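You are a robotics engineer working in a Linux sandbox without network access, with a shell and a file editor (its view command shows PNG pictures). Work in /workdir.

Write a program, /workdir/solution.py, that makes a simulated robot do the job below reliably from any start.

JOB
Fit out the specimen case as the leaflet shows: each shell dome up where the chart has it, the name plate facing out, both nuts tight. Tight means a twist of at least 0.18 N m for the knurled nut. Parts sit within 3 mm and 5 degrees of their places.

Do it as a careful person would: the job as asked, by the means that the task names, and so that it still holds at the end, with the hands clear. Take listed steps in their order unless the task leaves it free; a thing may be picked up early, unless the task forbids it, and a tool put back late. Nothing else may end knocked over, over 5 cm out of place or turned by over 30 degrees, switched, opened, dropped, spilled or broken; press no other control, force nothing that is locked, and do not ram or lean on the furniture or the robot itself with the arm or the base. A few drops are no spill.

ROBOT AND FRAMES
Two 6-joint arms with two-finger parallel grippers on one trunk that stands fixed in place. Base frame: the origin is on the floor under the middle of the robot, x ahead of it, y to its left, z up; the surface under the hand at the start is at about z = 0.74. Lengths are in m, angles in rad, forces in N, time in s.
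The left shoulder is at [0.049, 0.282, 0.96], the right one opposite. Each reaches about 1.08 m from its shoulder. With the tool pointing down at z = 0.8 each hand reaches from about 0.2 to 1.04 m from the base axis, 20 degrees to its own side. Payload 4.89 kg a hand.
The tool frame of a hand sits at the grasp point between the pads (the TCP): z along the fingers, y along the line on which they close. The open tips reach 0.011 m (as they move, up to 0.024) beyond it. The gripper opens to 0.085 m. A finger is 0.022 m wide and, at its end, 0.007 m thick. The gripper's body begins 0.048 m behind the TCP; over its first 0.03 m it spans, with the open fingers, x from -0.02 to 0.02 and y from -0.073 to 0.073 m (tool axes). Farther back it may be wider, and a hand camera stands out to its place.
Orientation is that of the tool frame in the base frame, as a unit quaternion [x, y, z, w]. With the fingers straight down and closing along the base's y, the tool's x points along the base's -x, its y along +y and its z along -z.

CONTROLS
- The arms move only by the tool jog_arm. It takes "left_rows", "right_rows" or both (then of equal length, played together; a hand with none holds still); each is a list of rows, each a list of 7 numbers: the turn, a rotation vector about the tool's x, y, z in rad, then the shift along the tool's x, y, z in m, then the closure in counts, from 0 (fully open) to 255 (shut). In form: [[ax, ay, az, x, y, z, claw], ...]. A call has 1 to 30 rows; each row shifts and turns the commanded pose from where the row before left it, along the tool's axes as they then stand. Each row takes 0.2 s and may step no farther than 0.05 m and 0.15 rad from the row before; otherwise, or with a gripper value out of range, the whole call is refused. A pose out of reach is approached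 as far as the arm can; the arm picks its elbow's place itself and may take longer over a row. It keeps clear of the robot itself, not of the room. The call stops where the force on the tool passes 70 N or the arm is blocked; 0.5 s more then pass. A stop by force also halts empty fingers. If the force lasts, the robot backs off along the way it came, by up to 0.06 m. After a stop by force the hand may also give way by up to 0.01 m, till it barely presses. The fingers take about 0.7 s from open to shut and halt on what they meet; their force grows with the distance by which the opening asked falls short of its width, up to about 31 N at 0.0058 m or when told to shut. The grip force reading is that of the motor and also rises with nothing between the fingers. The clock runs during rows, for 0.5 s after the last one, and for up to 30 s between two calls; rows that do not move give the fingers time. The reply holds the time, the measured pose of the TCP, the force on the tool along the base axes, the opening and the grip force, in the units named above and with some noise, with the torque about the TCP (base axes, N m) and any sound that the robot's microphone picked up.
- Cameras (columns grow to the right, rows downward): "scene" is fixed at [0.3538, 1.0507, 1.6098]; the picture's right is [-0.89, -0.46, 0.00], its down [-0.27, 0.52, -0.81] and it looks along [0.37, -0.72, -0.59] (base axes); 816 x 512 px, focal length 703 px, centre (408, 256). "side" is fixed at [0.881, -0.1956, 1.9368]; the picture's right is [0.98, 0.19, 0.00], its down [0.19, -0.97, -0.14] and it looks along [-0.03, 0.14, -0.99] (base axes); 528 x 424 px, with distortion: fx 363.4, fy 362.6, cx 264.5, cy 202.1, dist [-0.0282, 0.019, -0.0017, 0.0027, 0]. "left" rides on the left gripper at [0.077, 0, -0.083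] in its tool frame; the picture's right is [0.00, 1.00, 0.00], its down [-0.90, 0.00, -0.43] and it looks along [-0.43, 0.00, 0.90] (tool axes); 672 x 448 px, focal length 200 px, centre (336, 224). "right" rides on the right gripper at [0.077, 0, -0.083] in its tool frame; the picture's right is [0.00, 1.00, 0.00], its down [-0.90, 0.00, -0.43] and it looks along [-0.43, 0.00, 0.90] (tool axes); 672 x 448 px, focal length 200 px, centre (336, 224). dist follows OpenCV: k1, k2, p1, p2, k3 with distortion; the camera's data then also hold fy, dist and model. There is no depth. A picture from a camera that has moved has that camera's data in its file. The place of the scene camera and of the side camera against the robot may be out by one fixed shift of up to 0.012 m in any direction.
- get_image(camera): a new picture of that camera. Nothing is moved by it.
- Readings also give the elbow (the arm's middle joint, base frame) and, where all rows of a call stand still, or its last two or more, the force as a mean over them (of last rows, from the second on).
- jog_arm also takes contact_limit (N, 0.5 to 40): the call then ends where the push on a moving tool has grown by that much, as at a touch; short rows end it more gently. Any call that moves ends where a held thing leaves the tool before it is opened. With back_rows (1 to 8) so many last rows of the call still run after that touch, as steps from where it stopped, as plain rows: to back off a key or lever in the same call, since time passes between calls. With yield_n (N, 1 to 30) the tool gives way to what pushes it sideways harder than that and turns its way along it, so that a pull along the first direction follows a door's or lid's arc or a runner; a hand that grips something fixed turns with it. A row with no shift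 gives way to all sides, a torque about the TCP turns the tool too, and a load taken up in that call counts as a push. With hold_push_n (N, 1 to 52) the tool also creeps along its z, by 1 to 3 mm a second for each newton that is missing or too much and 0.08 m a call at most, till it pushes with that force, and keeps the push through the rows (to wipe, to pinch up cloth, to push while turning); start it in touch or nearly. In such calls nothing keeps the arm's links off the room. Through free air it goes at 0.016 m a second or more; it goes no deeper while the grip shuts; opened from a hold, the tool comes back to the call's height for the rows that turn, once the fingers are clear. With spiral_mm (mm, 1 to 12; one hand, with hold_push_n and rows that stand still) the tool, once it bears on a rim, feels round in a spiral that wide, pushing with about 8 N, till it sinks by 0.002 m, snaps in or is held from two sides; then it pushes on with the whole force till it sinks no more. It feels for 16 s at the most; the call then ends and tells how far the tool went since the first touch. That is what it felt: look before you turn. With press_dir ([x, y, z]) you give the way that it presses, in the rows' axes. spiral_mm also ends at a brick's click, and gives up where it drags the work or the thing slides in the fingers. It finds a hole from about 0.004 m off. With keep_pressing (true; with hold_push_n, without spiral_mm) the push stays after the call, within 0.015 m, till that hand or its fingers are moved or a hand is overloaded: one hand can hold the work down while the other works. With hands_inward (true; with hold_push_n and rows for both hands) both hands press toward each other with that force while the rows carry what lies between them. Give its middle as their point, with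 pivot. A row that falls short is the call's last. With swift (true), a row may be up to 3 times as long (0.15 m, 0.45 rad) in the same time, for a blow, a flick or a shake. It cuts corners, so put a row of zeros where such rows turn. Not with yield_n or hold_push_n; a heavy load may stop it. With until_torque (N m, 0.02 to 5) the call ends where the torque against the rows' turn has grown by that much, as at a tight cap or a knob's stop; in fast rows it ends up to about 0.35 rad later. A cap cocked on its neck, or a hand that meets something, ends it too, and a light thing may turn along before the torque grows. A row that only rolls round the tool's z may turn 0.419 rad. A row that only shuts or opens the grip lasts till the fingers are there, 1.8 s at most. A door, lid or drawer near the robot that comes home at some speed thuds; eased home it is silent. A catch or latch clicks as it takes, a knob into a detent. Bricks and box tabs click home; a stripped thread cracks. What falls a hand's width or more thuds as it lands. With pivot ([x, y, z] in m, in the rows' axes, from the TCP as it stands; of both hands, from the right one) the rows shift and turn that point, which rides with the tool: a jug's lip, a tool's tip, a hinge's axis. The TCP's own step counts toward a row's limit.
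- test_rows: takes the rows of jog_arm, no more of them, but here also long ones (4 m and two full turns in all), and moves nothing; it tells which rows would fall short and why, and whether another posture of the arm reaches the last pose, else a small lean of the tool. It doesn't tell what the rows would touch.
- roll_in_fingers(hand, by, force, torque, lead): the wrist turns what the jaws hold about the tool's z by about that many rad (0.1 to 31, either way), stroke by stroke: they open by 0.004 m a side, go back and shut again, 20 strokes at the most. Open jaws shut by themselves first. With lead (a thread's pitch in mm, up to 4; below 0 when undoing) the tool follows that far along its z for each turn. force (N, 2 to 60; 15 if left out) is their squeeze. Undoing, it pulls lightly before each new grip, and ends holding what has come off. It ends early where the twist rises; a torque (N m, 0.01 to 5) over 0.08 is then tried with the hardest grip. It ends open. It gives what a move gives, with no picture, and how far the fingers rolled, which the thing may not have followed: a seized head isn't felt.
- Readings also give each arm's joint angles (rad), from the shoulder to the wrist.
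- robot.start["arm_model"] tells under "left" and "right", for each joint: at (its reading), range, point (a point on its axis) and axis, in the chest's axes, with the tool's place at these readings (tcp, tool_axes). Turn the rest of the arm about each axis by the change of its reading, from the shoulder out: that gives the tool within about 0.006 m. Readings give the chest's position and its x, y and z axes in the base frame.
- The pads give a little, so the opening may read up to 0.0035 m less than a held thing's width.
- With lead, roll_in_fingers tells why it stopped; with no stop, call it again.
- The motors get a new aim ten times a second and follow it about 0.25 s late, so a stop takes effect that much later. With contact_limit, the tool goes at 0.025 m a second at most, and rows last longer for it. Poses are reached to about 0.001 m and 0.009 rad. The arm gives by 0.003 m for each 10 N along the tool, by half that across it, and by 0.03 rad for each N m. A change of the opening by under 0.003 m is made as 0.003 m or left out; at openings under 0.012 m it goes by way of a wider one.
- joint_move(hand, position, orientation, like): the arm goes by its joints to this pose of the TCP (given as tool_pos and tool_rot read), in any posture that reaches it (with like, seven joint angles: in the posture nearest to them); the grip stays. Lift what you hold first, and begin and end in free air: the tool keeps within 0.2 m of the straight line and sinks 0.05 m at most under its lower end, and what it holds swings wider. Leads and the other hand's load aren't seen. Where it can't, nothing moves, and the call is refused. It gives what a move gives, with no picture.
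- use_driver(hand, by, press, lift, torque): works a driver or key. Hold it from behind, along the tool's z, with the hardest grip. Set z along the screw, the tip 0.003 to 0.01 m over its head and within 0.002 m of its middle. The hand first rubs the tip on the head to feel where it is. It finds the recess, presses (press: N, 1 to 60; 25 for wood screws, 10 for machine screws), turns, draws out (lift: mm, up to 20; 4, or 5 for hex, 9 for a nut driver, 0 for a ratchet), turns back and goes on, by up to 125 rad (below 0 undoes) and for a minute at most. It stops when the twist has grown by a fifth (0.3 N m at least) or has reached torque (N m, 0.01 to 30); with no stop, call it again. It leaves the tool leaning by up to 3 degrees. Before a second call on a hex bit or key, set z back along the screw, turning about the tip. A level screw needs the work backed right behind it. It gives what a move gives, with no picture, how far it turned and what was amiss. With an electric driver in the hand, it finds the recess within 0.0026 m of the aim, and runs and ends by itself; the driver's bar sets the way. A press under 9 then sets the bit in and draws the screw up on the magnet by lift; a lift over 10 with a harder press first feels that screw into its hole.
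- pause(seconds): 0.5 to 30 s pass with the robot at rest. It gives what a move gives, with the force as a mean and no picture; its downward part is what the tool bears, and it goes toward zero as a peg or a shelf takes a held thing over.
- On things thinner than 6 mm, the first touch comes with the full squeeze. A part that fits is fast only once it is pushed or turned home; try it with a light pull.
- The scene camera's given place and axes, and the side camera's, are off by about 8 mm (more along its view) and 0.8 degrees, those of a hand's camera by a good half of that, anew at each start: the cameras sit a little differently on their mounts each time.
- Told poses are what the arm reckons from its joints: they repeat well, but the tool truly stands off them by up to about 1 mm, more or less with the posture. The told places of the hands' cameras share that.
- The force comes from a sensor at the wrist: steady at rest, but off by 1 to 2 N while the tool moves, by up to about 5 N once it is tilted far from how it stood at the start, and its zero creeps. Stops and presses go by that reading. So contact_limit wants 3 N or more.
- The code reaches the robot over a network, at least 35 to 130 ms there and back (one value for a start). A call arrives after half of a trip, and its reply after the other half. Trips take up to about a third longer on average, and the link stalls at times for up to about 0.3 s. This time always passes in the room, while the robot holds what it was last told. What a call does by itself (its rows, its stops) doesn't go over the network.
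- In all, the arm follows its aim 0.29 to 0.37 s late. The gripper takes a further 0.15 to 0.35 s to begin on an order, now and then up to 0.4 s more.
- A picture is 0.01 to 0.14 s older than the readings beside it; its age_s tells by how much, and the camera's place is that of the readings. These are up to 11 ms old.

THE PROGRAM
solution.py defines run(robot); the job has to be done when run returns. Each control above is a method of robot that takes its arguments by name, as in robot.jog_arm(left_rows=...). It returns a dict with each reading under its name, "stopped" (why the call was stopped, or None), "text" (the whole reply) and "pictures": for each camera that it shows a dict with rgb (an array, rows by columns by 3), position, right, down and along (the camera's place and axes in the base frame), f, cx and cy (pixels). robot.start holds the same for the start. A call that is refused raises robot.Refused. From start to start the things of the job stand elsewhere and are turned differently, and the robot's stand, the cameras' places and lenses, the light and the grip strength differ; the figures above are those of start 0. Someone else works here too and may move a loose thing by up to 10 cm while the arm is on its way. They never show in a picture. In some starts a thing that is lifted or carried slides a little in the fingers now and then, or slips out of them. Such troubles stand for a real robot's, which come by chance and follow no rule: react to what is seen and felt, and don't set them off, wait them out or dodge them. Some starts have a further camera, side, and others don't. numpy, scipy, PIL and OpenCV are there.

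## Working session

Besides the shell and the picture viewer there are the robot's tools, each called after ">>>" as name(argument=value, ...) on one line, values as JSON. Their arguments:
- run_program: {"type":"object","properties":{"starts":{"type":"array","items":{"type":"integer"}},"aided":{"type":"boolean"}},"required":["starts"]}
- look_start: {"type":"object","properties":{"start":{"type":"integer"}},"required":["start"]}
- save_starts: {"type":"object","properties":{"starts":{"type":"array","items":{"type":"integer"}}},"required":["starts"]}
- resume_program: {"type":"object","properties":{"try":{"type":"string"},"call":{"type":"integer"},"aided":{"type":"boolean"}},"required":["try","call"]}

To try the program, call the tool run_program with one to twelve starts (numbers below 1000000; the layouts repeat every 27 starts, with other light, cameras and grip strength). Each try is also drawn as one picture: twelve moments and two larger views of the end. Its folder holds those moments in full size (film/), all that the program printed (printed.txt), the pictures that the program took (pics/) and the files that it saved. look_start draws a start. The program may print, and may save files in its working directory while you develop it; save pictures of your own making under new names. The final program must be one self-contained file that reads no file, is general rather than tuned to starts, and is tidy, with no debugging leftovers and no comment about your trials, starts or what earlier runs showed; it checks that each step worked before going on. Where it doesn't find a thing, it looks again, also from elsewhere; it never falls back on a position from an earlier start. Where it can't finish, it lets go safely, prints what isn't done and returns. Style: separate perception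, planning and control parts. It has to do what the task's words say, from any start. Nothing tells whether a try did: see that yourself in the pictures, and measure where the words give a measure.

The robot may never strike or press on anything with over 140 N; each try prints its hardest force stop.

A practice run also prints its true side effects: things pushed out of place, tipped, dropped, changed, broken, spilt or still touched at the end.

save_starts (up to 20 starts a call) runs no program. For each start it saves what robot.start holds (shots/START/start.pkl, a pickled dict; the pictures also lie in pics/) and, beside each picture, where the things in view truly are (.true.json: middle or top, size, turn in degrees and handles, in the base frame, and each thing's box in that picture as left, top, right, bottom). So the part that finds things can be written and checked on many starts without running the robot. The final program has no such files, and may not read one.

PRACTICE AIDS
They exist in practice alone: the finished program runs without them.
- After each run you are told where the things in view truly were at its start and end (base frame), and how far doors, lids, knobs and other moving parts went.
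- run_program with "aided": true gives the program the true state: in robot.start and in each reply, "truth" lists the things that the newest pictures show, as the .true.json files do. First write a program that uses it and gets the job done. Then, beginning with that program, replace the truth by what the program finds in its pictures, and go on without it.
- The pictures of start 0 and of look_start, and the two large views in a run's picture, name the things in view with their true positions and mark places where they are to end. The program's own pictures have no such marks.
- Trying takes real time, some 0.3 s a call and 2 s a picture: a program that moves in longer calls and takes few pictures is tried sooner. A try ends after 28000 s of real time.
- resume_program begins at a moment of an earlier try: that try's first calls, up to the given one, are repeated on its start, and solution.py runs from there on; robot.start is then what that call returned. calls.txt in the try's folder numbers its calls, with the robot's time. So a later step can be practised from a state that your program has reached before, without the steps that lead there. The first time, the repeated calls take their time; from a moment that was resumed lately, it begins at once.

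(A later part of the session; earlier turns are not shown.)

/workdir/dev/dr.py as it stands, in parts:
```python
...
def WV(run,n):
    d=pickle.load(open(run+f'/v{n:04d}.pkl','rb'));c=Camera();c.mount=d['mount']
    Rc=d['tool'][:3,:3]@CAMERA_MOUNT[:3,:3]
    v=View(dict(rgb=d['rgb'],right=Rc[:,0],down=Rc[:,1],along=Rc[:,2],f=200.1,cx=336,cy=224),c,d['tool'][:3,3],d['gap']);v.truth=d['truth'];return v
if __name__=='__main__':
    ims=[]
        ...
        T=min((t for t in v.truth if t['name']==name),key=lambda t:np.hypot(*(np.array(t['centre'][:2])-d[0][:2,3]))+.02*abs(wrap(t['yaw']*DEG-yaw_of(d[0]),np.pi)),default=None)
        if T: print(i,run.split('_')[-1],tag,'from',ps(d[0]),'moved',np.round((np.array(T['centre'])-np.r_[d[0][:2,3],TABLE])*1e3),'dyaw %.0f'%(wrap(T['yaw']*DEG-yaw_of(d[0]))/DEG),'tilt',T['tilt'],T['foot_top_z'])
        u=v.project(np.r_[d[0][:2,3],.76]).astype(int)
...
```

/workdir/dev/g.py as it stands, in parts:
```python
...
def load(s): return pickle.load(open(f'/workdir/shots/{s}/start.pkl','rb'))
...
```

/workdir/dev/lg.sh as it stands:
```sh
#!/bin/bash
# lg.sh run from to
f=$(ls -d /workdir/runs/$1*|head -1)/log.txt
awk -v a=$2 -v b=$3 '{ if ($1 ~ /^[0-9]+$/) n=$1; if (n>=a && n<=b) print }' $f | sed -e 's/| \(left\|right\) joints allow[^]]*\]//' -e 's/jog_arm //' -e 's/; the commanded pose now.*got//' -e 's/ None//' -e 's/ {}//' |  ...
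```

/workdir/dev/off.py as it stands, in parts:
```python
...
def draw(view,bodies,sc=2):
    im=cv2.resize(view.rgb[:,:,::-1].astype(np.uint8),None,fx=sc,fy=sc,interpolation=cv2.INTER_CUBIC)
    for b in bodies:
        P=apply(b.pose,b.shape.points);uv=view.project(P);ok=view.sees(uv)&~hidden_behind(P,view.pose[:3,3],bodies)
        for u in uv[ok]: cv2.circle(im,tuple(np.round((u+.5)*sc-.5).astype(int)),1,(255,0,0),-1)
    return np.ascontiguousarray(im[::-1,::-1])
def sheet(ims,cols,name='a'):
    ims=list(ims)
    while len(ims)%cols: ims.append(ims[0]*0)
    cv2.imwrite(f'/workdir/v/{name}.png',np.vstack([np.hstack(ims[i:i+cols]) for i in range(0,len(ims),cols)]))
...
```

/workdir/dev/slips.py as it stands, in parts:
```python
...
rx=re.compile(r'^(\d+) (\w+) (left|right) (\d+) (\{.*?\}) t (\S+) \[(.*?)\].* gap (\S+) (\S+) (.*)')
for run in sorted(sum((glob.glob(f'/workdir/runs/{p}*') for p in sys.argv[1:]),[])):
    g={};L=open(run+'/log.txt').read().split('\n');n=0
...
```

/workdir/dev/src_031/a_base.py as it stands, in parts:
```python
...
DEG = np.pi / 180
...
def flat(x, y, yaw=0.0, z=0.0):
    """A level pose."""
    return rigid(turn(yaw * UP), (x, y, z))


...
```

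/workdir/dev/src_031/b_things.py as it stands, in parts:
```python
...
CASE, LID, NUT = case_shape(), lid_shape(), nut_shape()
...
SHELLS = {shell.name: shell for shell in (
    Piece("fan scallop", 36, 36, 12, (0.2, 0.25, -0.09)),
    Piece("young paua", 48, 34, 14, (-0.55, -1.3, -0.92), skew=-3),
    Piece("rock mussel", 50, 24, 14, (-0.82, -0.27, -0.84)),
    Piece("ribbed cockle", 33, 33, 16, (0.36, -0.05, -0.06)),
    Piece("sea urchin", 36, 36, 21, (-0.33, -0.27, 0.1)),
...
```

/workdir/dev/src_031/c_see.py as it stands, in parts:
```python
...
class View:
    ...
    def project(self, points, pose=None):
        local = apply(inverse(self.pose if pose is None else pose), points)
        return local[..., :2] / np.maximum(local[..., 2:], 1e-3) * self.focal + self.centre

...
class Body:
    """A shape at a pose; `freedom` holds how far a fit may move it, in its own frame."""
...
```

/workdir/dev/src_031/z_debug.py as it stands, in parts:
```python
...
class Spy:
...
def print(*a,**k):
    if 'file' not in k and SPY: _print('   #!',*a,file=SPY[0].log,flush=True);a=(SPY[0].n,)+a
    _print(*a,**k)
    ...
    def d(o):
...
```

```bash
cd /workdir/dev; ./lg.sh 032_start119 66 125 170 | sed -e 's/\] \[[^]]*\] F/] F/' -e 's/ M \[[^]]*\]//' | grep -v get_image
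```

```text
66 right 1 t 148.2 [0.8252, -0.2376, 0.7811] F [-0.7, 0.2, 1.3] gap 0.0047 37.5 
67 right 2 t 149.3 [0.8258, -0.2375, 0.7957] F [-0.8, -0.2, -1.0] gap 0.0047 37.9 
68 right 23 t 153.2 [0.7603, -0.1049, 0.8374] F [-0.3, 0.0, 0.5] gap 0.0 32.0 stopped in row 16 (right hand): the held thing
   #! long divider: the right hand was stopped in row 16 (right hand): the held thing left the tool; the commanded pose is now the measured one
69 left 1 t 154.3 [0.5606, 0.5004, 0.9794] F [0.1, 0.4, 0.2] gap 0.0843 0.1 
70 right 1 t 155.2 [0.7601, -0.1052, 0.8368] F [-0.2, 0.0, 0.2] gap 0.0 32.2 
71 right 1 t 156.1 [0.7601, -0.1051, 0.8368] F [-0.4, 0.2, 0.0] gap 0.0 32.2 
72 right 10 t 159.8 [0.8377, -0.1055, 0.8569] F [-0.9, 0.1, -0.2] gap 0.0849 0.1 
74 right 5 t 161.6 [0.8375, -0.0143, 0.8325] F [-0.2, -0.4, -0.5] gap 0.0849 0.1 
76 right 7 t 163.8 [0.8377, -0.1952, 0.8323] F [-0.4, 0.2, 0.0] gap 0.0849 0.0 
78 right 5 t 165.6 [0.7677, -0.1046, 0.8324] F [-0.1, -0.3, -0.1] gap 0.0849 0.1 
   # fallen 1 0.82 (841.3 -145.2 753.4 yaw 71.33) tilt [-1.22 -0.08 -0.  ] from (760.3 -104.9 804.6 yaw 56.05)
80 right 11 t 181.8 [0.8335, -0.167, 0.7973] F [-0.2, 0.1, 0.2] gap 0.0375 0.0 
81 right 11 {'contact_limit': 3} t 183.1 [0.8341, -0.1664, 0.7949] F [0.0, 0.2, 0.5] gap 0.0375 0.0 stopped in row 4
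   # edges 24.04
82 right 3 t 184.4 [0.8269, -0.1876, 0.8008] F [-2.0, 0.3, 8.9] gap 0.0381 1.9 
83 right 12 {'contact_limit': 3} t 185.5 [0.8267, -0.1875, 0.8009] F [-0.7, 0.5, 1.9] gap 0.0375 0.1 stopped in row 2 
   # edges 30.06
84 right 5 t 188.1 [0.8592, -0.0917, 0.7975] F [-0.4, 0.0, 0.2] gap 0.0375 0.1 
85 right 11 {'contact_limit': 3} t 191.0 [0.8595, -0.0917, 0.7718] F [0.0, 0.2, -0.1] gap 0.0375 0.1 
   # edges 0.00
86 right 1 t 192.8 [0.8595, -0.0917, 0.7719] F [0.1, 0.0, 0.0] gap 0.0375 0.0 
87 right 1 t 194.3 [0.8603, -0.0909, 0.7723] F [-0.3, 0.1, 1.7] gap 0.026 39.8 
88 right 28 t 200.7 [0.7819, -0.0167, 0.8613] F [-3.6, -0.4, 0.0] gap 0.026 40.2 
89 right 1 t 201.6 [0.7774, -0.0135, 0.8625] F [-3.1, -0.5, -0.8] gap 0.026 39.7 
90 left 15 t 206.3 [0.7372, 0.044, 0.8902] F [-0.6, 0.4, -0.4] gap 0.018 0.1 
91 left 10 {'contact_limit': 4.0} t 209.0 [0.7373, 0.0167, 0.862] F [-0.4, 0.5, 0.0] gap 0.018 0.0 
92 left 1 t 210.5 [0.7373, 0.0167, 0.8619] F [-0.5, 0.3, 0.1] gap 0.0047 37.4 
93 right 1 t 211.8 [0.7777, -0.0138, 0.8623] F [-3.1, -0.6, 0.2] gap 0.036 0.1 
94 right 1 t 212.7 [0.7772, -0.0422, 0.8906] F [-3.5, -0.8, 0.0] gap 0.0357 0.0 
95 right 15 t 217.0 [0.5592, -0.5, 0.9794] F [0.0, 0.2, 0.0] gap 0.0849 0.2 
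96 left 28 t 223.3 [0.7214, -0.0025, 0.8386] F [-0.3, 0.1, 0.5] gap 0.0047 36.8 
97 left 3 t 224.7 [0.7194, -0.0045, 0.8359] F [-0.6, -0.3, 0.5] gap 0.0047 37.5 
98 left 3 {'contact_limit': 8} t 226.0 [0.7196, -0.0045, 0.822] F [-0.7, 0.3, 0.9] gap 0.0047 36.9 
   # refit case 0 (725.4 -19.7 739.9 yaw 89.76) 0.58 296 moved 3.09
   # refit case 0.33 (725.4 -14.0 739.9 yaw 89.77) 0.65 301 moved 8.02
   #! long divider: the case is not where it was
100 left 1 t 227.5 [0.7195, -0.0045, 0.822] F [-0.7, 0.2, 1.3] gap 0.0047 37.3 
101 left 28 {'contact_limit': 3} t 230.8 [0.7195, -0.0043, 0.7952] F [0.2, 0.2, 2.0] gap 0.0047 37.8 stopped in row 14
102 left 1 t 232.7 [0.7195, -0.0044, 0.7952] F [-0.2, 0.0, 0.6] gap 0.0099 0.1 
103 left 1 t 233.6 [0.7192, -0.004, 0.8293] F [0.1, 0.1, 0.5] gap 0.0099 0.0 
104 right 1 t 234.5 [0.559, -0.4999, 0.9794] F [-0.2, 0.3, -0.3] gap 0.0849 0.0 
105 left 16 t 239.4 [0.5603, 0.5012, 0.9794] F [0.3, -0.5, 0.6] gap 0.0853 0.0 
106 right 16 t 243.3 [0.7965, -0.0215, 0.8551] F [-0.1, -0.6, 0.6] gap 0.0849 0.0 
108 right 5 t 245.1 [0.7968, 0.068, 0.8309] F [-0.3, -1.0, 0.6] gap 0.0849 0.0 
110 right 7 t 247.3 [0.7964, -0.1123, 0.831] F [-0.2, 0.4, 0.2] gap 0.0849 0.1 
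112 right 5 t 249.1 [0.7266, -0.0213, 0.8307] F [0.2, -0.1, -0.3] gap 0.0849 0.1 
   # fallen 0 0.66 (719.3 -20.2 789.2 yaw 90.96) tilt [-0.91  5.33  0.04] from (719.6 -21.4 762.4 yaw 90.81)
114 right 14 t 271.1 [0.72, -0.0205, 0.8186] F [-0.1, 0.0, 0.3] gap 0.018 0.1 
115 right 6 {'contact_limit': 4.0} t 273.0 [0.7198, -0.0206, 0.7958] F [0.3, -0.6, 0.4] gap 0.018 0.1 
116 right 1 t 274.3 [0.7197, -0.0207, 0.7956] F [0.2, -0.5, 0.6] gap 0.0047 36.3 
117 right 2 t 275.4 [0.7199, -0.0207, 0.8107] F [0.2, -0.3, -0.5] gap 0.0047 37.5 
118 right 3 t 276.9 [0.7191, -0.0213, 0.8362] F [0.1, -0.1, -0.7] gap 0.0047 37.7 
119 right 3 {'contact_limit': 8} t 278.2 [0.719, -0.0218, 0.8226] F [-0.5, 0.3, 0.0] gap 0.0047 36.5 
   # refit case 0 (725.0 -20.0 740.0 yaw 89.82) 0.73 236 moved 3.31
   # part (-3.1 -3.1 41.8 yaw 1.16) 0.57 106 grip (1.2 0.0 32.8 yaw 179.93) tilt [0.01 0.19]
121 right 1 t 279.2 [0.7165, -0.0188, 0.8224] F [-0.4, 0.0, -0.3] gap 0.0047 36.9 
   # refit case 0 (724.8 -20.0 740.2 yaw 89.85) 0.74 240 moved 0.11
   # part (-0.1 -0.5 41.6 yaw -0.37) 0.55 112 grip (1.2 -0.2 32.8 yaw -179.89) tilt [0.05 0.19]
123 right 9 {'contact_limit': 6} t 281.8 [0.7162, -0.0188, 0.8007] F [-0.2, -0.1, 0.4] gap 0.0047 37.2 
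   #! long divider: a part didn't come to rest on the walls
124 left 1 t 282.7 [0.5606, 0.5003, 0.9794] F [-0.1, -0.1, 0.2] gap 0.0853 0.0 
125 right 1 t 283.6 [0.7162, -0.0188, 0.8008] F [-0.2, -0.1, 0.5] gap 0.0047 37.3 
```

```bash
cd /workdir/dev; grep -n "refit case\|camera" ../runs/032_start119/log.txt | head -12 | cut -c1-150; python3 - <<'E'
from dr import *
run='/workdir/runs/032_start119'
ims=[]
for n,c,p in ((73,None,None),(99,flat(.7254,-.0197,89.76*DEG,.74),None),(107,flat(.725,-.02,89.8*DEG,.74),None),(120,flat(.725,-.02,89.82*DEG,.74),None)):
    v=WV(run,n);print([ (t['name'],t['centre'],t['yaw'],t['tilt']) for t in v.truth if t['name'] in('specimen case','long divider')])
    ims.append(draw(v,[Body(CASE,c)] if c is not None else [],1.4))
sheet(ims,2)
E
```

```text
13:   # camera [  0.1  -1.6  -1.7  -4.  -11.7   2.5] 0.87 (912.2 -16.4 740.0 yaw -87.03)
25:   # camera [ 1.4  3.1 -2.5  5.8  2.2 -1.8] 0.90 (912.6 -15.9 740.0 yaw 93.11)
37:   # refit case 0 (912.8 -15.4 739.9 yaw 93.06) 0.90 397 moved 1.24
46:   # refit case 0 (728.6 -21.0 739.9 yaw 90.77) 0.91 308 moved 0.74
64:   # refit case 0 (728.5 -21.0 740.1 yaw 90.76) 0.92 331 moved 0.09
65:   # camera [ 1.1  2.5 -2.6  5.   2.3 -1.6] 0.92 (728.2 -21.3 740.0 yaw 90.72)
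66:   # DONE left camera
76:   # refit case 0 (728.0 -21.6 740.2 yaw 90.62) 0.90 326 moved 0.40
77:   # camera [  0.1  -1.6  -1.4  -3.9 -10.8  -0.2] 0.91 (727.8 -21.6 740.0 yaw 90.79)
78:   # DONE right camera
123:   # refit case 0 (725.4 -19.7 739.9 yaw 89.76) 0.58 296 moved 3.09
124:   # refit case 0.33 (725.4 -14.0 739.9 yaw 89.77) 0.65 301 moved 8.02
[('specimen case', [0.728, -0.014, 0.767], 90.0, 0), ('long divider', [0.841, -0.145, 0.751], 71.0, 90)]
[('specimen case', [0.728, -0.014, 0.767], 90.0, 0), ('long divider', [0.719, -0.021, 0.802], 91.0, 0)]
[('specimen case', [0.728, -0.014, 0.767], 90.0, 0), ('long divider', [0.719, -0.021, 0.776], 91.0, 5)]
[('specimen case', [0.728, -0.014, 0.767], 90.0, 0), ('long divider', [0.719, -0.022, 0.804], 91.0, 5)]
```

View /workdir/v/a.png

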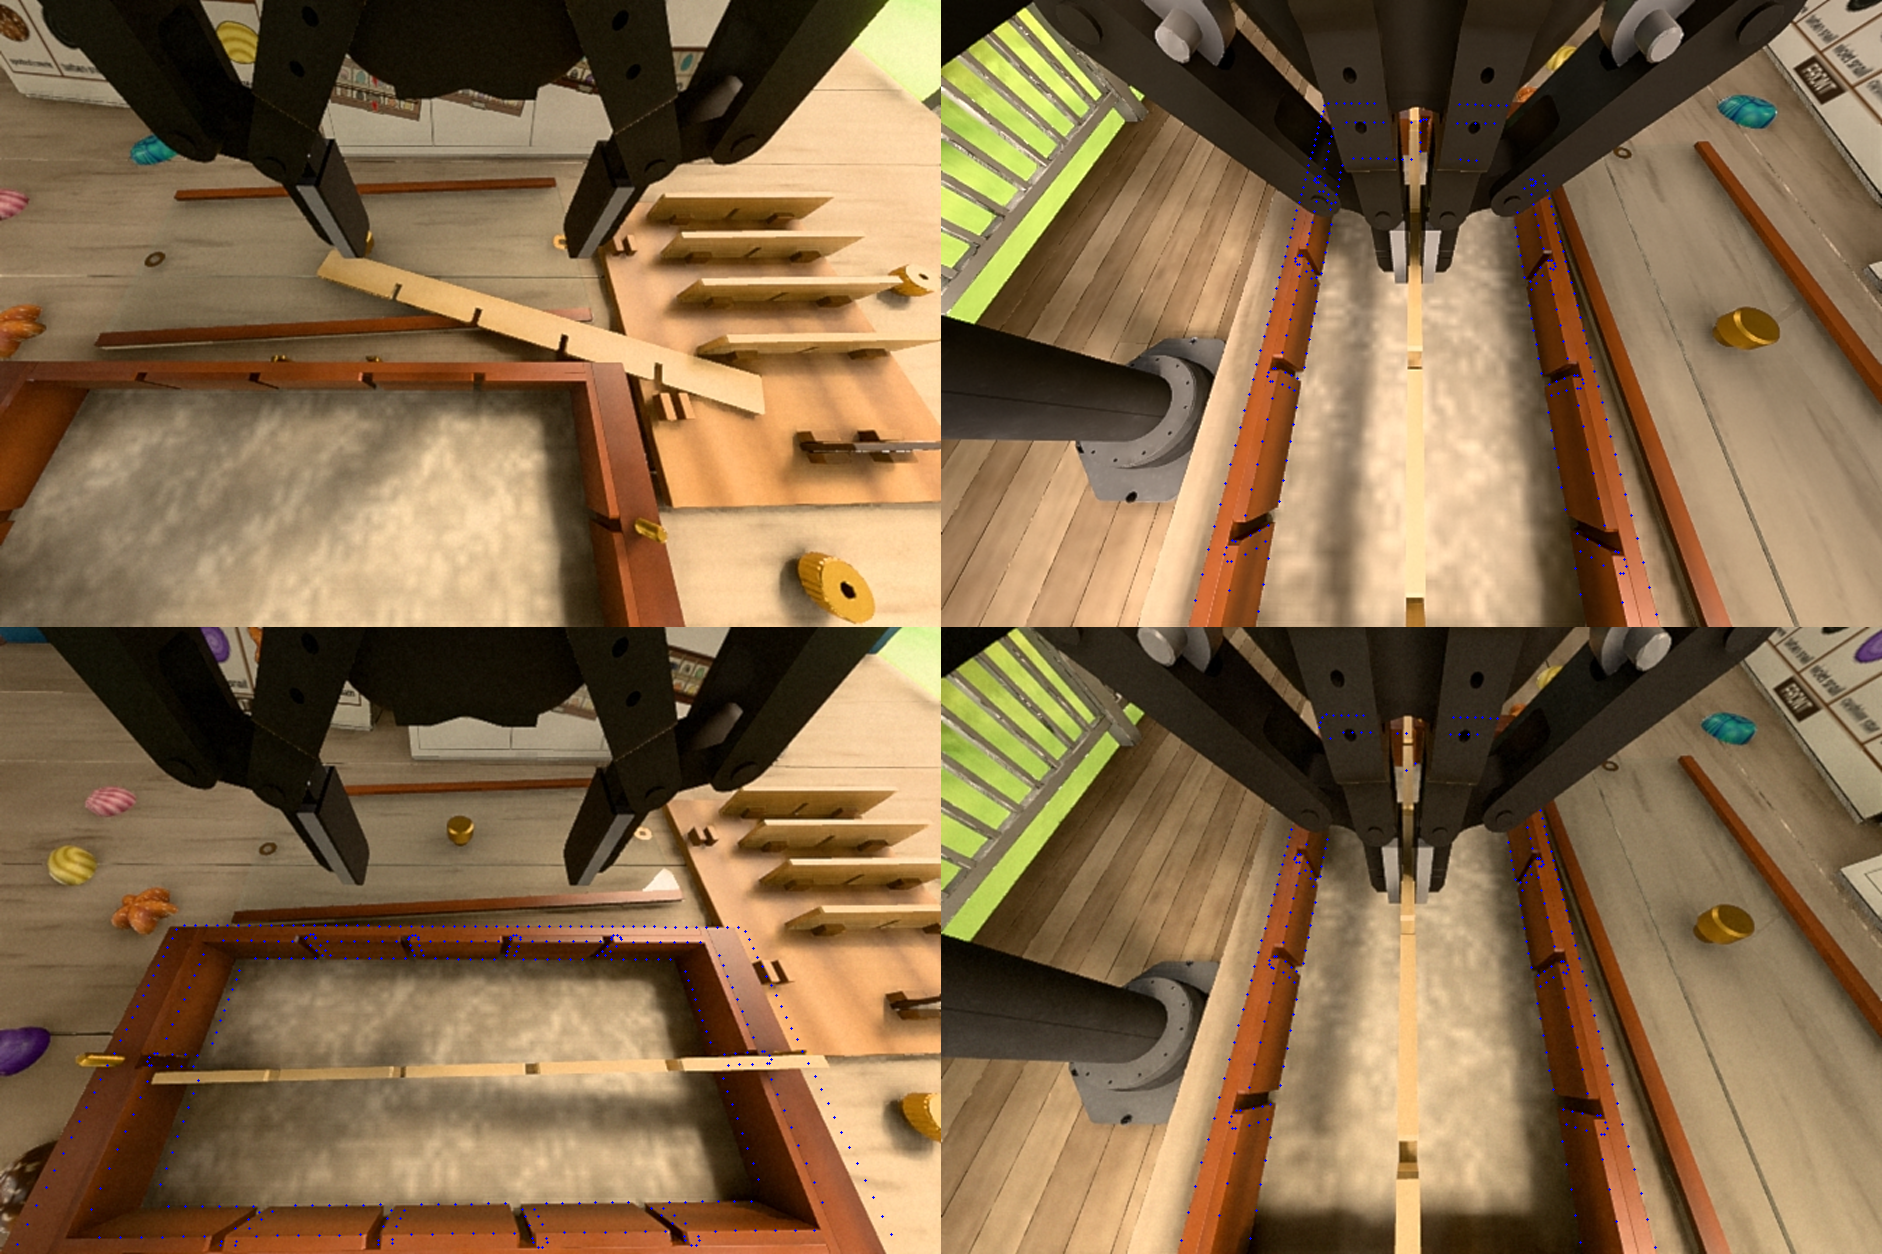

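```bash
cd /workdir/dev; cat > fl.py <<'E'
from dr import *
def tilted(pats):
    out=[]
    for run in sorted(sum((glob.glob(f'/workdir/runs/{p}*') for p in pats),[])):
        seen={}
        for f in sorted(glob.glob(run+'/v*.pkl')):
            n=int(f[-8:-4]);d=pickle.load(open(f,'rb'))
            for t in d['truth'] or []:
                if t['name'] in SHELLS and t['tilt']>15:
                    cam=(d['tool']@d['mount'])[:3,3];off=np.hypot(*(cam[:2]-t['centre'][:2]))
                    if d['gap']>.08 and off<.16: seen.setdefault((t['name'],round(t['tilt']/12)),[]).append((off,n,t))
        for k,L in seen.items(): out.append((run,sorted(L,key=lambda x:x[0])))
    return out
def crop(v,c,half=28,sc=4):
    u=v.project(np.array(c));im=cv2.getRectSubPix(v.rgb[:,:,::-1].astype(np.uint8),(2*half,2*half),(float(u[0]),float(u[1])))[::-1,::-1]
    return cv2.resize(np.ascontiguousarray(im),None,fx=sc,fy=sc,interpolation=cv2.INTER_CUBIC)
if __name__=='__main__':
    ims=[]
    for i,(run,L) in enumerate(tilted(['028','032'])):
        t=L[0][2];print(i,run[-12:],len(L),t['name'],t['centre'],t['yaw'],t['tilt'],t['foot_top_z'],t.get('size'),[round(x[0],2) for x in (L[0],L[-1])])
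        for x in (L[0],L[-1]):
            im=crop(WV(run,x[1]),x[2]['centre'],45,2.5);cv2.putText(im,f'{i} {x[2]["tilt"]}',(3,18),0,.6,(0,0,255),2);ims.append(im)
    sheet(ims,8)
E
python3 fl.py
```

```text
0 /028_start47 34 sea urchin [0.769, -0.121, 0.758] -64.0 172 [0.745, 0.772] [0.036, 0.036, 0.021] [np.float64(0.01), np.float64(0.09)]
1 /028_start47 3 ribbed cockle [0.777, -0.13, 0.775] -9.0 21 [0.76, 0.79] [0.034, 0.032, 0.016] [np.float64(0.0), np.float64(0.06)]
2 /028_start47 45 sea urchin [0.771, -0.12, 0.759] -60.0 159 [0.741, 0.777] [0.036, 0.036, 0.021] [np.float64(0.01), np.float64(0.13)]
3 /028_start47 7 ribbed cockle [0.77, -0.14, 0.762] 16.0 110 [0.739, 0.786] [0.034, 0.032, 0.016] [np.float64(0.02), np.float64(0.05)]
4 /028_start47 37 young paua [0.772, -0.11, 0.765] -8.0 28 [0.746, 0.784] [0.048, 0.034, 0.014] [np.float64(0.0), np.float64(0.15)]
5 /028_start47 4 ribbed cockle [0.764, -0.139, 0.761] 16.0 122 [0.737, 0.785] [0.034, 0.032, 0.016] [np.float64(0.02), np.float64(0.03)]
6 /028_start47 1 sea urchin [0.742, -0.103, 0.76] -44.0 149 [0.742, 0.779] [0.036, 0.036, 0.021] [np.float64(0.03), np.float64(0.03)]
7 /028_start47 57 ribbed cockle [0.761, -0.139, 0.761] 5.0 129 [0.738, 0.783] [0.034, 0.032, 0.016] [np.float64(0.03), np.float64(0.13)]
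8 /028_start47 27 young paua [0.777, -0.114, 0.766] -5.0 31 [0.748, 0.785] [0.048, 0.034, 0.014] [np.float64(0.11), np.float64(0.12)]
9 /028_start47 14 cushion star [0.683, -0.078, 0.768] -5.0 71 [0.741, 0.795] [0.041, 0.042, 0.012] [np.float64(0.02), np.float64(0.03)]
10 /028_start47 2 cushion star [0.682, -0.062, 0.761] 13.0 131 [0.737, 0.785] [0.041, 0.042, 0.012] [np.float64(0.01), np.float64(0.02)]
11 /028_start47 1 cushion star [0.684, -0.063, 0.76] 12.0 141 [0.739, 0.781] [0.041, 0.042, 0.012] [np.float64(0.02), np.float64(0.02)]
12 /028_start47 4 cushion star [0.688, -0.065, 0.758] 6.0 153 [0.74, 0.776] [0.041, 0.042, 0.012] [np.float64(0.02), np.float64(0.03)]
13 /028_start47 5 violet snail [0.683, -0.041, 0.765] 49.0 30 [0.746, 0.783] [0.033, 0.03, 0.021] [np.float64(0.01), np.float64(0.02)]
14 /028_start47 3 cushion star [0.703, -0.069, 0.754] 21.0 176 [0.746, 0.763] [0.041, 0.042, 0.012] [np.float64(0.02), np.float64(0.03)]
15 /028_start47 1 violet snail [0.682, -0.049, 0.766] 64.0 38 [0.745, 0.787] [0.033, 0.03, 0.021] [np.float64(0.01), np.float64(0.01)]
16 /028_start47 3 cushion star [0.702, -0.069, 0.755] 26.0 167 [0.743, 0.767] [0.041, 0.042, 0.012] [np.float64(0.02), np.float64(0.02)]
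17 /028_start47 14 cushion star [0.708, -0.077, 0.764] 35.0 117 [0.737, 0.79] [0.041, 0.042, 0.012] [np.float64(0.03), np.float64(0.15)]
18 /028_start47 2 cushion star [0.709, -0.077, 0.765] 38.0 110 [0.738, 0.792] [0.041, 0.042, 0.012] [np.float64(0.03), np.float64(0.04)]
19 /028_start47 38 turban snail [0.702, 0.012, 0.759] 58.0 128 [0.738, 0.78] [0.032, 0.031, 0.024] [np.float64(0.0), np.float64(0.15)]
20 /028_start47 36 spotted cowrie [0.7, 0.068, 0.757] 37.0 166 [0.743, 0.771] [0.04, 0.027, 0.019] [np.float64(0.03), np.float64(0.12)]
21 /028_start47 3 fan scallop [0.751, 0.063, 0.754] 109.0 170 [0.743, 0.765] [0.036, 0.036, 0.012] [np.float64(0.0), np.float64(0.02)]
22 /028_start49 19 sea urchin [0.737, -0.177, 0.758] 168.0 168 [0.743, 0.773] [0.036, 0.036, 0.021] [np.float64(0.0), np.float64(0.15)]
23 /028_start49 49 cushion star [0.659, -0.116, 0.754] 141.0 176 [0.746, 0.763] [0.041, 0.042, 0.012] [np.float64(0.0), np.float64(0.15)]
24 /028_start49 73 ribbed cockle [0.722, -0.119, 0.755] -76.0 170 [0.743, 0.767] [0.034, 0.032, 0.016] [np.float64(0.01), np.float64(0.15)]
25 /028_start49 1 violet snail [0.678, -0.046, 0.767] -116.0 52 [0.744, 0.789] [0.033, 0.03, 0.021] [np.float64(0.01), np.float64(0.01)]
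26 /028_start49 100 rock mussel [0.711, 0.021, 0.755] 94.0 173 [0.746, 0.763] [0.05, 0.024, 0.014] [np.float64(0.0), np.float64(0.16)]
27 /028_start49 2 rock mussel [0.711, 0.021, 0.755] 98.0 175 [0.747, 0.763] [0.05, 0.024, 0.014] [np.float64(0.0), np.float64(0.0)]
28 /028_start49 28 young paua [0.745, 0.036, 0.766] 43.0 122 [0.737, 0.794] [0.048, 0.034, 0.014] [np.float64(0.0), np.float64(0.01)]
29 /028_start49 21 young paua [0.744, 0.036, 0.763] 42.0 129 [0.738, 0.788] [0.048, 0.034, 0.014] [np.float64(0.0), np.float64(0.1)]
30 /028_start49 19 young paua [0.742, 0.036, 0.759] 39.0 150 [0.742, 0.775] [0.048, 0.034, 0.014] [np.float64(0.09), np.float64(0.14)]
31 /028_start51 62 sea urchin [0.756, -0.181, 0.758] 95.0 170 [0.744, 0.773] [0.036, 0.036, 0.021] [np.float64(0.0), np.float64(0.15)]
32 /028_start51 29 ribbed cockle [0.757, -0.12, 0.755] 114.0 170 [0.743, 0.767] [0.034, 0.032, 0.016] [np.float64(0.04), np.float64(0.13)]
33 /028_start51 27 cushion star [0.69, -0.13, 0.754] 17.0 177 [0.747, 0.762] [0.041, 0.042, 0.012] [np.float64(0.0), np.float64(0.15)]
34 /028_start51 2 violet snail [0.679, -0.067, 0.758] -78.0 146 [0.741, 0.775] [0.033, 0.03, 0.021] [np.float64(0.01), np.float64(0.03)]
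35 /028_start51 4 violet snail [0.705, -0.043, 0.758] -86.0 130 [0.738, 0.778] [0.033, 0.03, 0.021] [np.float64(0.01), np.float64(0.02)]
36 /028_start51 8 violet snail [0.718, -0.032, 0.759] -93.0 114 [0.739, 0.778] [0.033, 0.03, 0.021] [np.float64(0.0), np.float64(0.07)]
37 /028_start51 2 turban snail [0.72, 0.021, 0.76] 126.0 112 [0.734, 0.785] [0.032, 0.031, 0.024] [np.float64(0.03), np.float64(0.16)]
38 /028_start55 42 sea urchin [0.757, -0.282, 0.758] -169.0 168 [0.743, 0.773] [0.036, 0.036, 0.021] [np.float64(0.0), np.float64(0.16)]
39 /028_start55 1 cushion star [0.689, -0.206, 0.767] 169.0 52 [0.742, 0.792] [0.041, 0.042, 0.012] [np.float64(0.03), np.float64(0.03)]
40 /028_start55 68 ribbed cockle [0.768, -0.231, 0.755] -168.0 170 [0.743, 0.767] [0.034, 0.032, 0.016] [np.float64(0.01), np.float64(0.14)]
41 /028_start55 79 violet snail [0.681, -0.161, 0.758] 108.0 126 [0.735, 0.781] [0.033, 0.03, 0.021] [np.float64(0.01), np.float64(0.16)]
42 /028_start55 38 turban snail [0.682, 0.089, 0.752] -99.0 106 [0.73, 0.774] [0.032, 0.031, 0.024] [np.float64(0.01), np.float64(0.09)]
43 /028_start55 52 young paua [0.731, -0.08, 0.772] 155.0 57 [0.745, 0.799] [0.048, 0.034, 0.014] [np.float64(0.0), np.float64(0.14)]
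44 /028_start55 3 spotted cowrie [0.677, -0.043, 0.757] 172.0 165 [0.743, 0.772] [0.04, 0.027, 0.019] [np.float64(0.04), np.float64(0.13)]
45 /028_start55 7 spotted cowrie [0.676, -0.037, 0.759] 162.0 108 [0.743, 0.775] [0.04, 0.027, 0.019] [np.float64(0.01), np.float64(0.1)]
46 /028_start55 25 turban snail [0.695, -0.012, 0.759] -89.0 119 [0.735, 0.784] [0.032, 0.031, 0.024] [np.float64(0.01), np.float64(0.16)]
47 /028_start55 4 rock mussel [0.677, -0.019, 0.763] -37.0 68 [0.743, 0.784] [0.05, 0.024, 0.014] [np.float64(0.02), np.float64(0.15)]
48 /028_start55 9 spotted cowrie [0.675, -0.039, 0.759] 159.0 116 [0.742, 0.775] [0.04, 0.027, 0.019] [np.float64(0.01), np.float64(0.16)]
49 /028_start55 22 young paua [0.732, -0.079, 0.771] 157.0 54 [0.745, 0.798] [0.048, 0.034, 0.014] [np.float64(0.03), np.float64(0.14)]
50 /028_start55 14 rock mussel [0.673, -0.017, 0.76] -43.0 27 [0.746, 0.774] [0.05, 0.024, 0.014] [np.float64(0.02), np.float64(0.15)]
51 /028_start55 15 spotted cowrie [0.663, -0.043, 0.759] 134.0 139 [0.739, 0.778] [0.04, 0.027, 0.019] [np.float64(0.02), np.float64(0.16)]
52 /028_start55 7 fan scallop [0.757, -0.029, 0.754] 73.0 170 [0.743, 0.765] [0.036, 0.036, 0.012] [np.float64(0.0), np.float64(0.03)]
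53 /028_start58 5 sea urchin [0.735, -0.169, 0.759] 15.0 166 [0.743, 0.774] [0.036, 0.036, 0.021] [np.float64(0.0), np.float64(0.03)]
54 /028_start58 1 sea urchin [0.735, -0.191, 0.761] 68.0 149 [0.739, 0.782] [0.036, 0.036, 0.021] [np.float64(0.02), np.float64(0.02)]
55 /028_start58 3 young paua [0.766, -0.164, 0.761] -25.0 120 [0.741, 0.781] [0.048, 0.034, 0.014] [np.float64(0.02), np.float64(0.04)]
56 /028_start58 79 young paua [0.78, -0.155, 0.76] -20.0 172 [0.749, 0.771] [0.048, 0.034, 0.014] [np.float64(0.03), np.float64(0.16)]
57 /028_start58 49 sea urchin [0.721, -0.162, 0.767] -91.0 112 [0.744, 0.79] [0.036, 0.036, 0.021] [np.float64(0.04), np.float64(0.16)]
58 /028_start58 12 cushion star [0.711, -0.119, 0.762] -5.0 153 [0.746, 0.777] [0.041, 0.042, 0.012] [np.float64(0.04), np.float64(0.1)]
59 /028_start58 75 ribbed cockle [0.762, -0.101, 0.761] 128.0 172 [0.75, 0.772] [0.034, 0.032, 0.016] [np.float64(0.03), np.float64(0.12)]
60 /028_start58 68 cushion star [0.709, -0.12, 0.758] -11.0 174 [0.749, 0.768] [0.041, 0.042, 0.012] [np.float64(0.06), np.float64(0.15)]
61 /028_start58 39 rock mussel [0.766, -0.005, 0.768] -75.0 22 [0.757, 0.779] [0.05, 0.024, 0.014] [np.float64(0.0), np.float64(0.16)]
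62 /028_start58 3 violet snail [0.744, -0.02, 0.782] -167.0 22 [0.766, 0.798] [0.033, 0.03, 0.021] [np.float64(0.01), np.float64(0.03)]
63 /028_start58 2 violet snail [0.736, -0.058, 0.765] -177.0 113 [0.745, 0.784] [0.033, 0.03, 0.021] [np.float64(0.06), np.float64(0.06)]
64 /028_start58 33 violet snail [0.738, -0.058, 0.764] 177.0 121 [0.744, 0.784] [0.033, 0.03, 0.021] [np.float64(0.0), np.float64(0.12)]
65 /028_start58 5 turban snail [0.674, -0.011, 0.762] -104.0 114 [0.737, 0.788] [0.032, 0.031, 0.024] [np.float64(0.0), np.float64(0.09)]
66 /028_start65 37 young paua [0.699, -0.105, 0.753] -174.0 170 [0.742, 0.765] [0.048, 0.034, 0.014] [np.float64(0.0), np.float64(0.15)]
67 /028_start65 3 turban snail [0.75, -0.096, 0.759] -110.0 145 [0.739, 0.78] [0.032, 0.031, 0.024] [np.float64(0.02), np.float64(0.09)]
68 /028_start66 143 sea urchin [0.761, -0.105, 0.758] 85.0 170 [0.744, 0.773] [0.036, 0.036, 0.021] [np.float64(0.0), np.float64(0.15)]
69 /028_start66 2 ribbed cockle [0.767, -0.115, 0.764] 30.0 40 [0.743, 0.785] [0.034, 0.032, 0.016] [np.float64(0.04), np.float64(0.04)]
70 /028_start66 1 sea urchin [0.745, -0.103, 0.761] 88.0 140 [0.738, 0.785] [0.036, 0.036, 0.021] [np.float64(0.01), np.float64(0.01)]
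71 /028_start66 35 ribbed cockle [0.756, -0.139, 0.761] 7.0 125 [0.741, 0.781] [0.034, 0.032, 0.016] [np.float64(0.05), np.float64(0.11)]
72 /028_start66 75 cushion star [0.678, -0.123, 0.754] -147.0 178 [0.747, 0.761] [0.041, 0.042, 0.012] [np.float64(0.01), np.float64(0.16)]
73 /028_start66 67 ribbed cockle [0.756, -0.15, 0.761] 6.0 127 [0.741, 0.78] [0.034, 0.032, 0.016] [np.float64(0.09), np.float64(0.15)]
74 /028_start66 106 violet snail [0.671, -0.057, 0.759] -40.0 116 [0.734, 0.783] [0.033, 0.03, 0.021] [np.float64(0.01), np.float64(0.15)]
75 /028_start66 73 young paua [0.758, 0.002, 0.753] -29.0 170 [0.742, 0.765] [0.048, 0.034, 0.014] [np.float64(0.0), np.float64(0.12)]
76 /028_start66 7 turban snail [0.683, 0.011, 0.759] -119.0 114 [0.738, 0.781] [0.032, 0.031, 0.024] [np.float64(0.01), np.float64(0.1)]
77 /028_start66 35 spotted cowrie [0.71, 0.055, 0.764] 124.0 122 [0.741, 0.786] [0.04, 0.027, 0.019] [np.float64(0.01), np.float64(0.06)]
78 /028_start66 33 turban snail [0.674, 0.085, 0.76] -105.0 111 [0.735, 0.785] [0.032, 0.031, 0.024] [np.float64(0.0), np.float64(0.05)]
79 /028_start69 82 violet snail [0.705, -0.059, 0.758] -3.0 126 [0.735, 0.781] [0.033, 0.03, 0.021] [np.float64(0.0), np.float64(0.16)]
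80 /028_start69 2 rock mussel [0.74, -0.117, 0.769] -66.0 41 [0.746, 0.792] [0.05, 0.024, 0.014] [np.float64(0.02), np.float64(0.02)]
81 /028_start69 75 rock mussel [0.773, -0.129, 0.758] -30.0 109 [0.743, 0.772] [0.05, 0.024, 0.014] [np.float64(0.0), np.float64(0.15)]
82 /028_start69 70 turban snail [0.701, -0.079, 0.76] -30.0 106 [0.738, 0.782] [0.032, 0.031, 0.024] [np.float64(0.03), np.float64(0.1)]
83 /028_start69 69 young paua [0.755, -0.058, 0.753] 17.0 170 [0.742, 0.765] [0.048, 0.034, 0.014] [np.float64(0.0), np.float64(0.08)]
84 /028_start69 4 fan scallop [0.758, 0.003, 0.754] 152.0 170 [0.743, 0.765] [0.036, 0.036, 0.012] [np.float64(0.0), np.float64(0.01)]
85 032_start117 29 young paua [0.741, 0.022, 0.767] 180.0 65 [0.746, 0.787] [0.048, 0.034, 0.014] [np.float64(0.04), np.float64(0.16)]
86 032_start117 1 young paua [0.743, 0.015, 0.765] -177.0 51 [0.747, 0.784] [0.048, 0.034, 0.014] [np.float64(0.09), np.float64(0.09)]
87 032_start119 96 young paua [0.684, -0.099, 0.753] -148.0 170 [0.742, 0.765] [0.048, 0.034, 0.014] [np.float64(0.0), np.float64(0.15)]
88 032_start120 27 spotted cowrie [0.691, 0.077, 0.759] -176.0 108 [0.743, 0.775] [0.04, 0.027, 0.019] [np.float64(0.0), np.float64(0.15)]
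```

View /workdir/v/a.png

```text
read_image /workdir/v/a.png failed: ret.returncode=1, ret.stderr=b'convert: the picture is 1800x5175 pixels; each side may be at most 4096\n'
```

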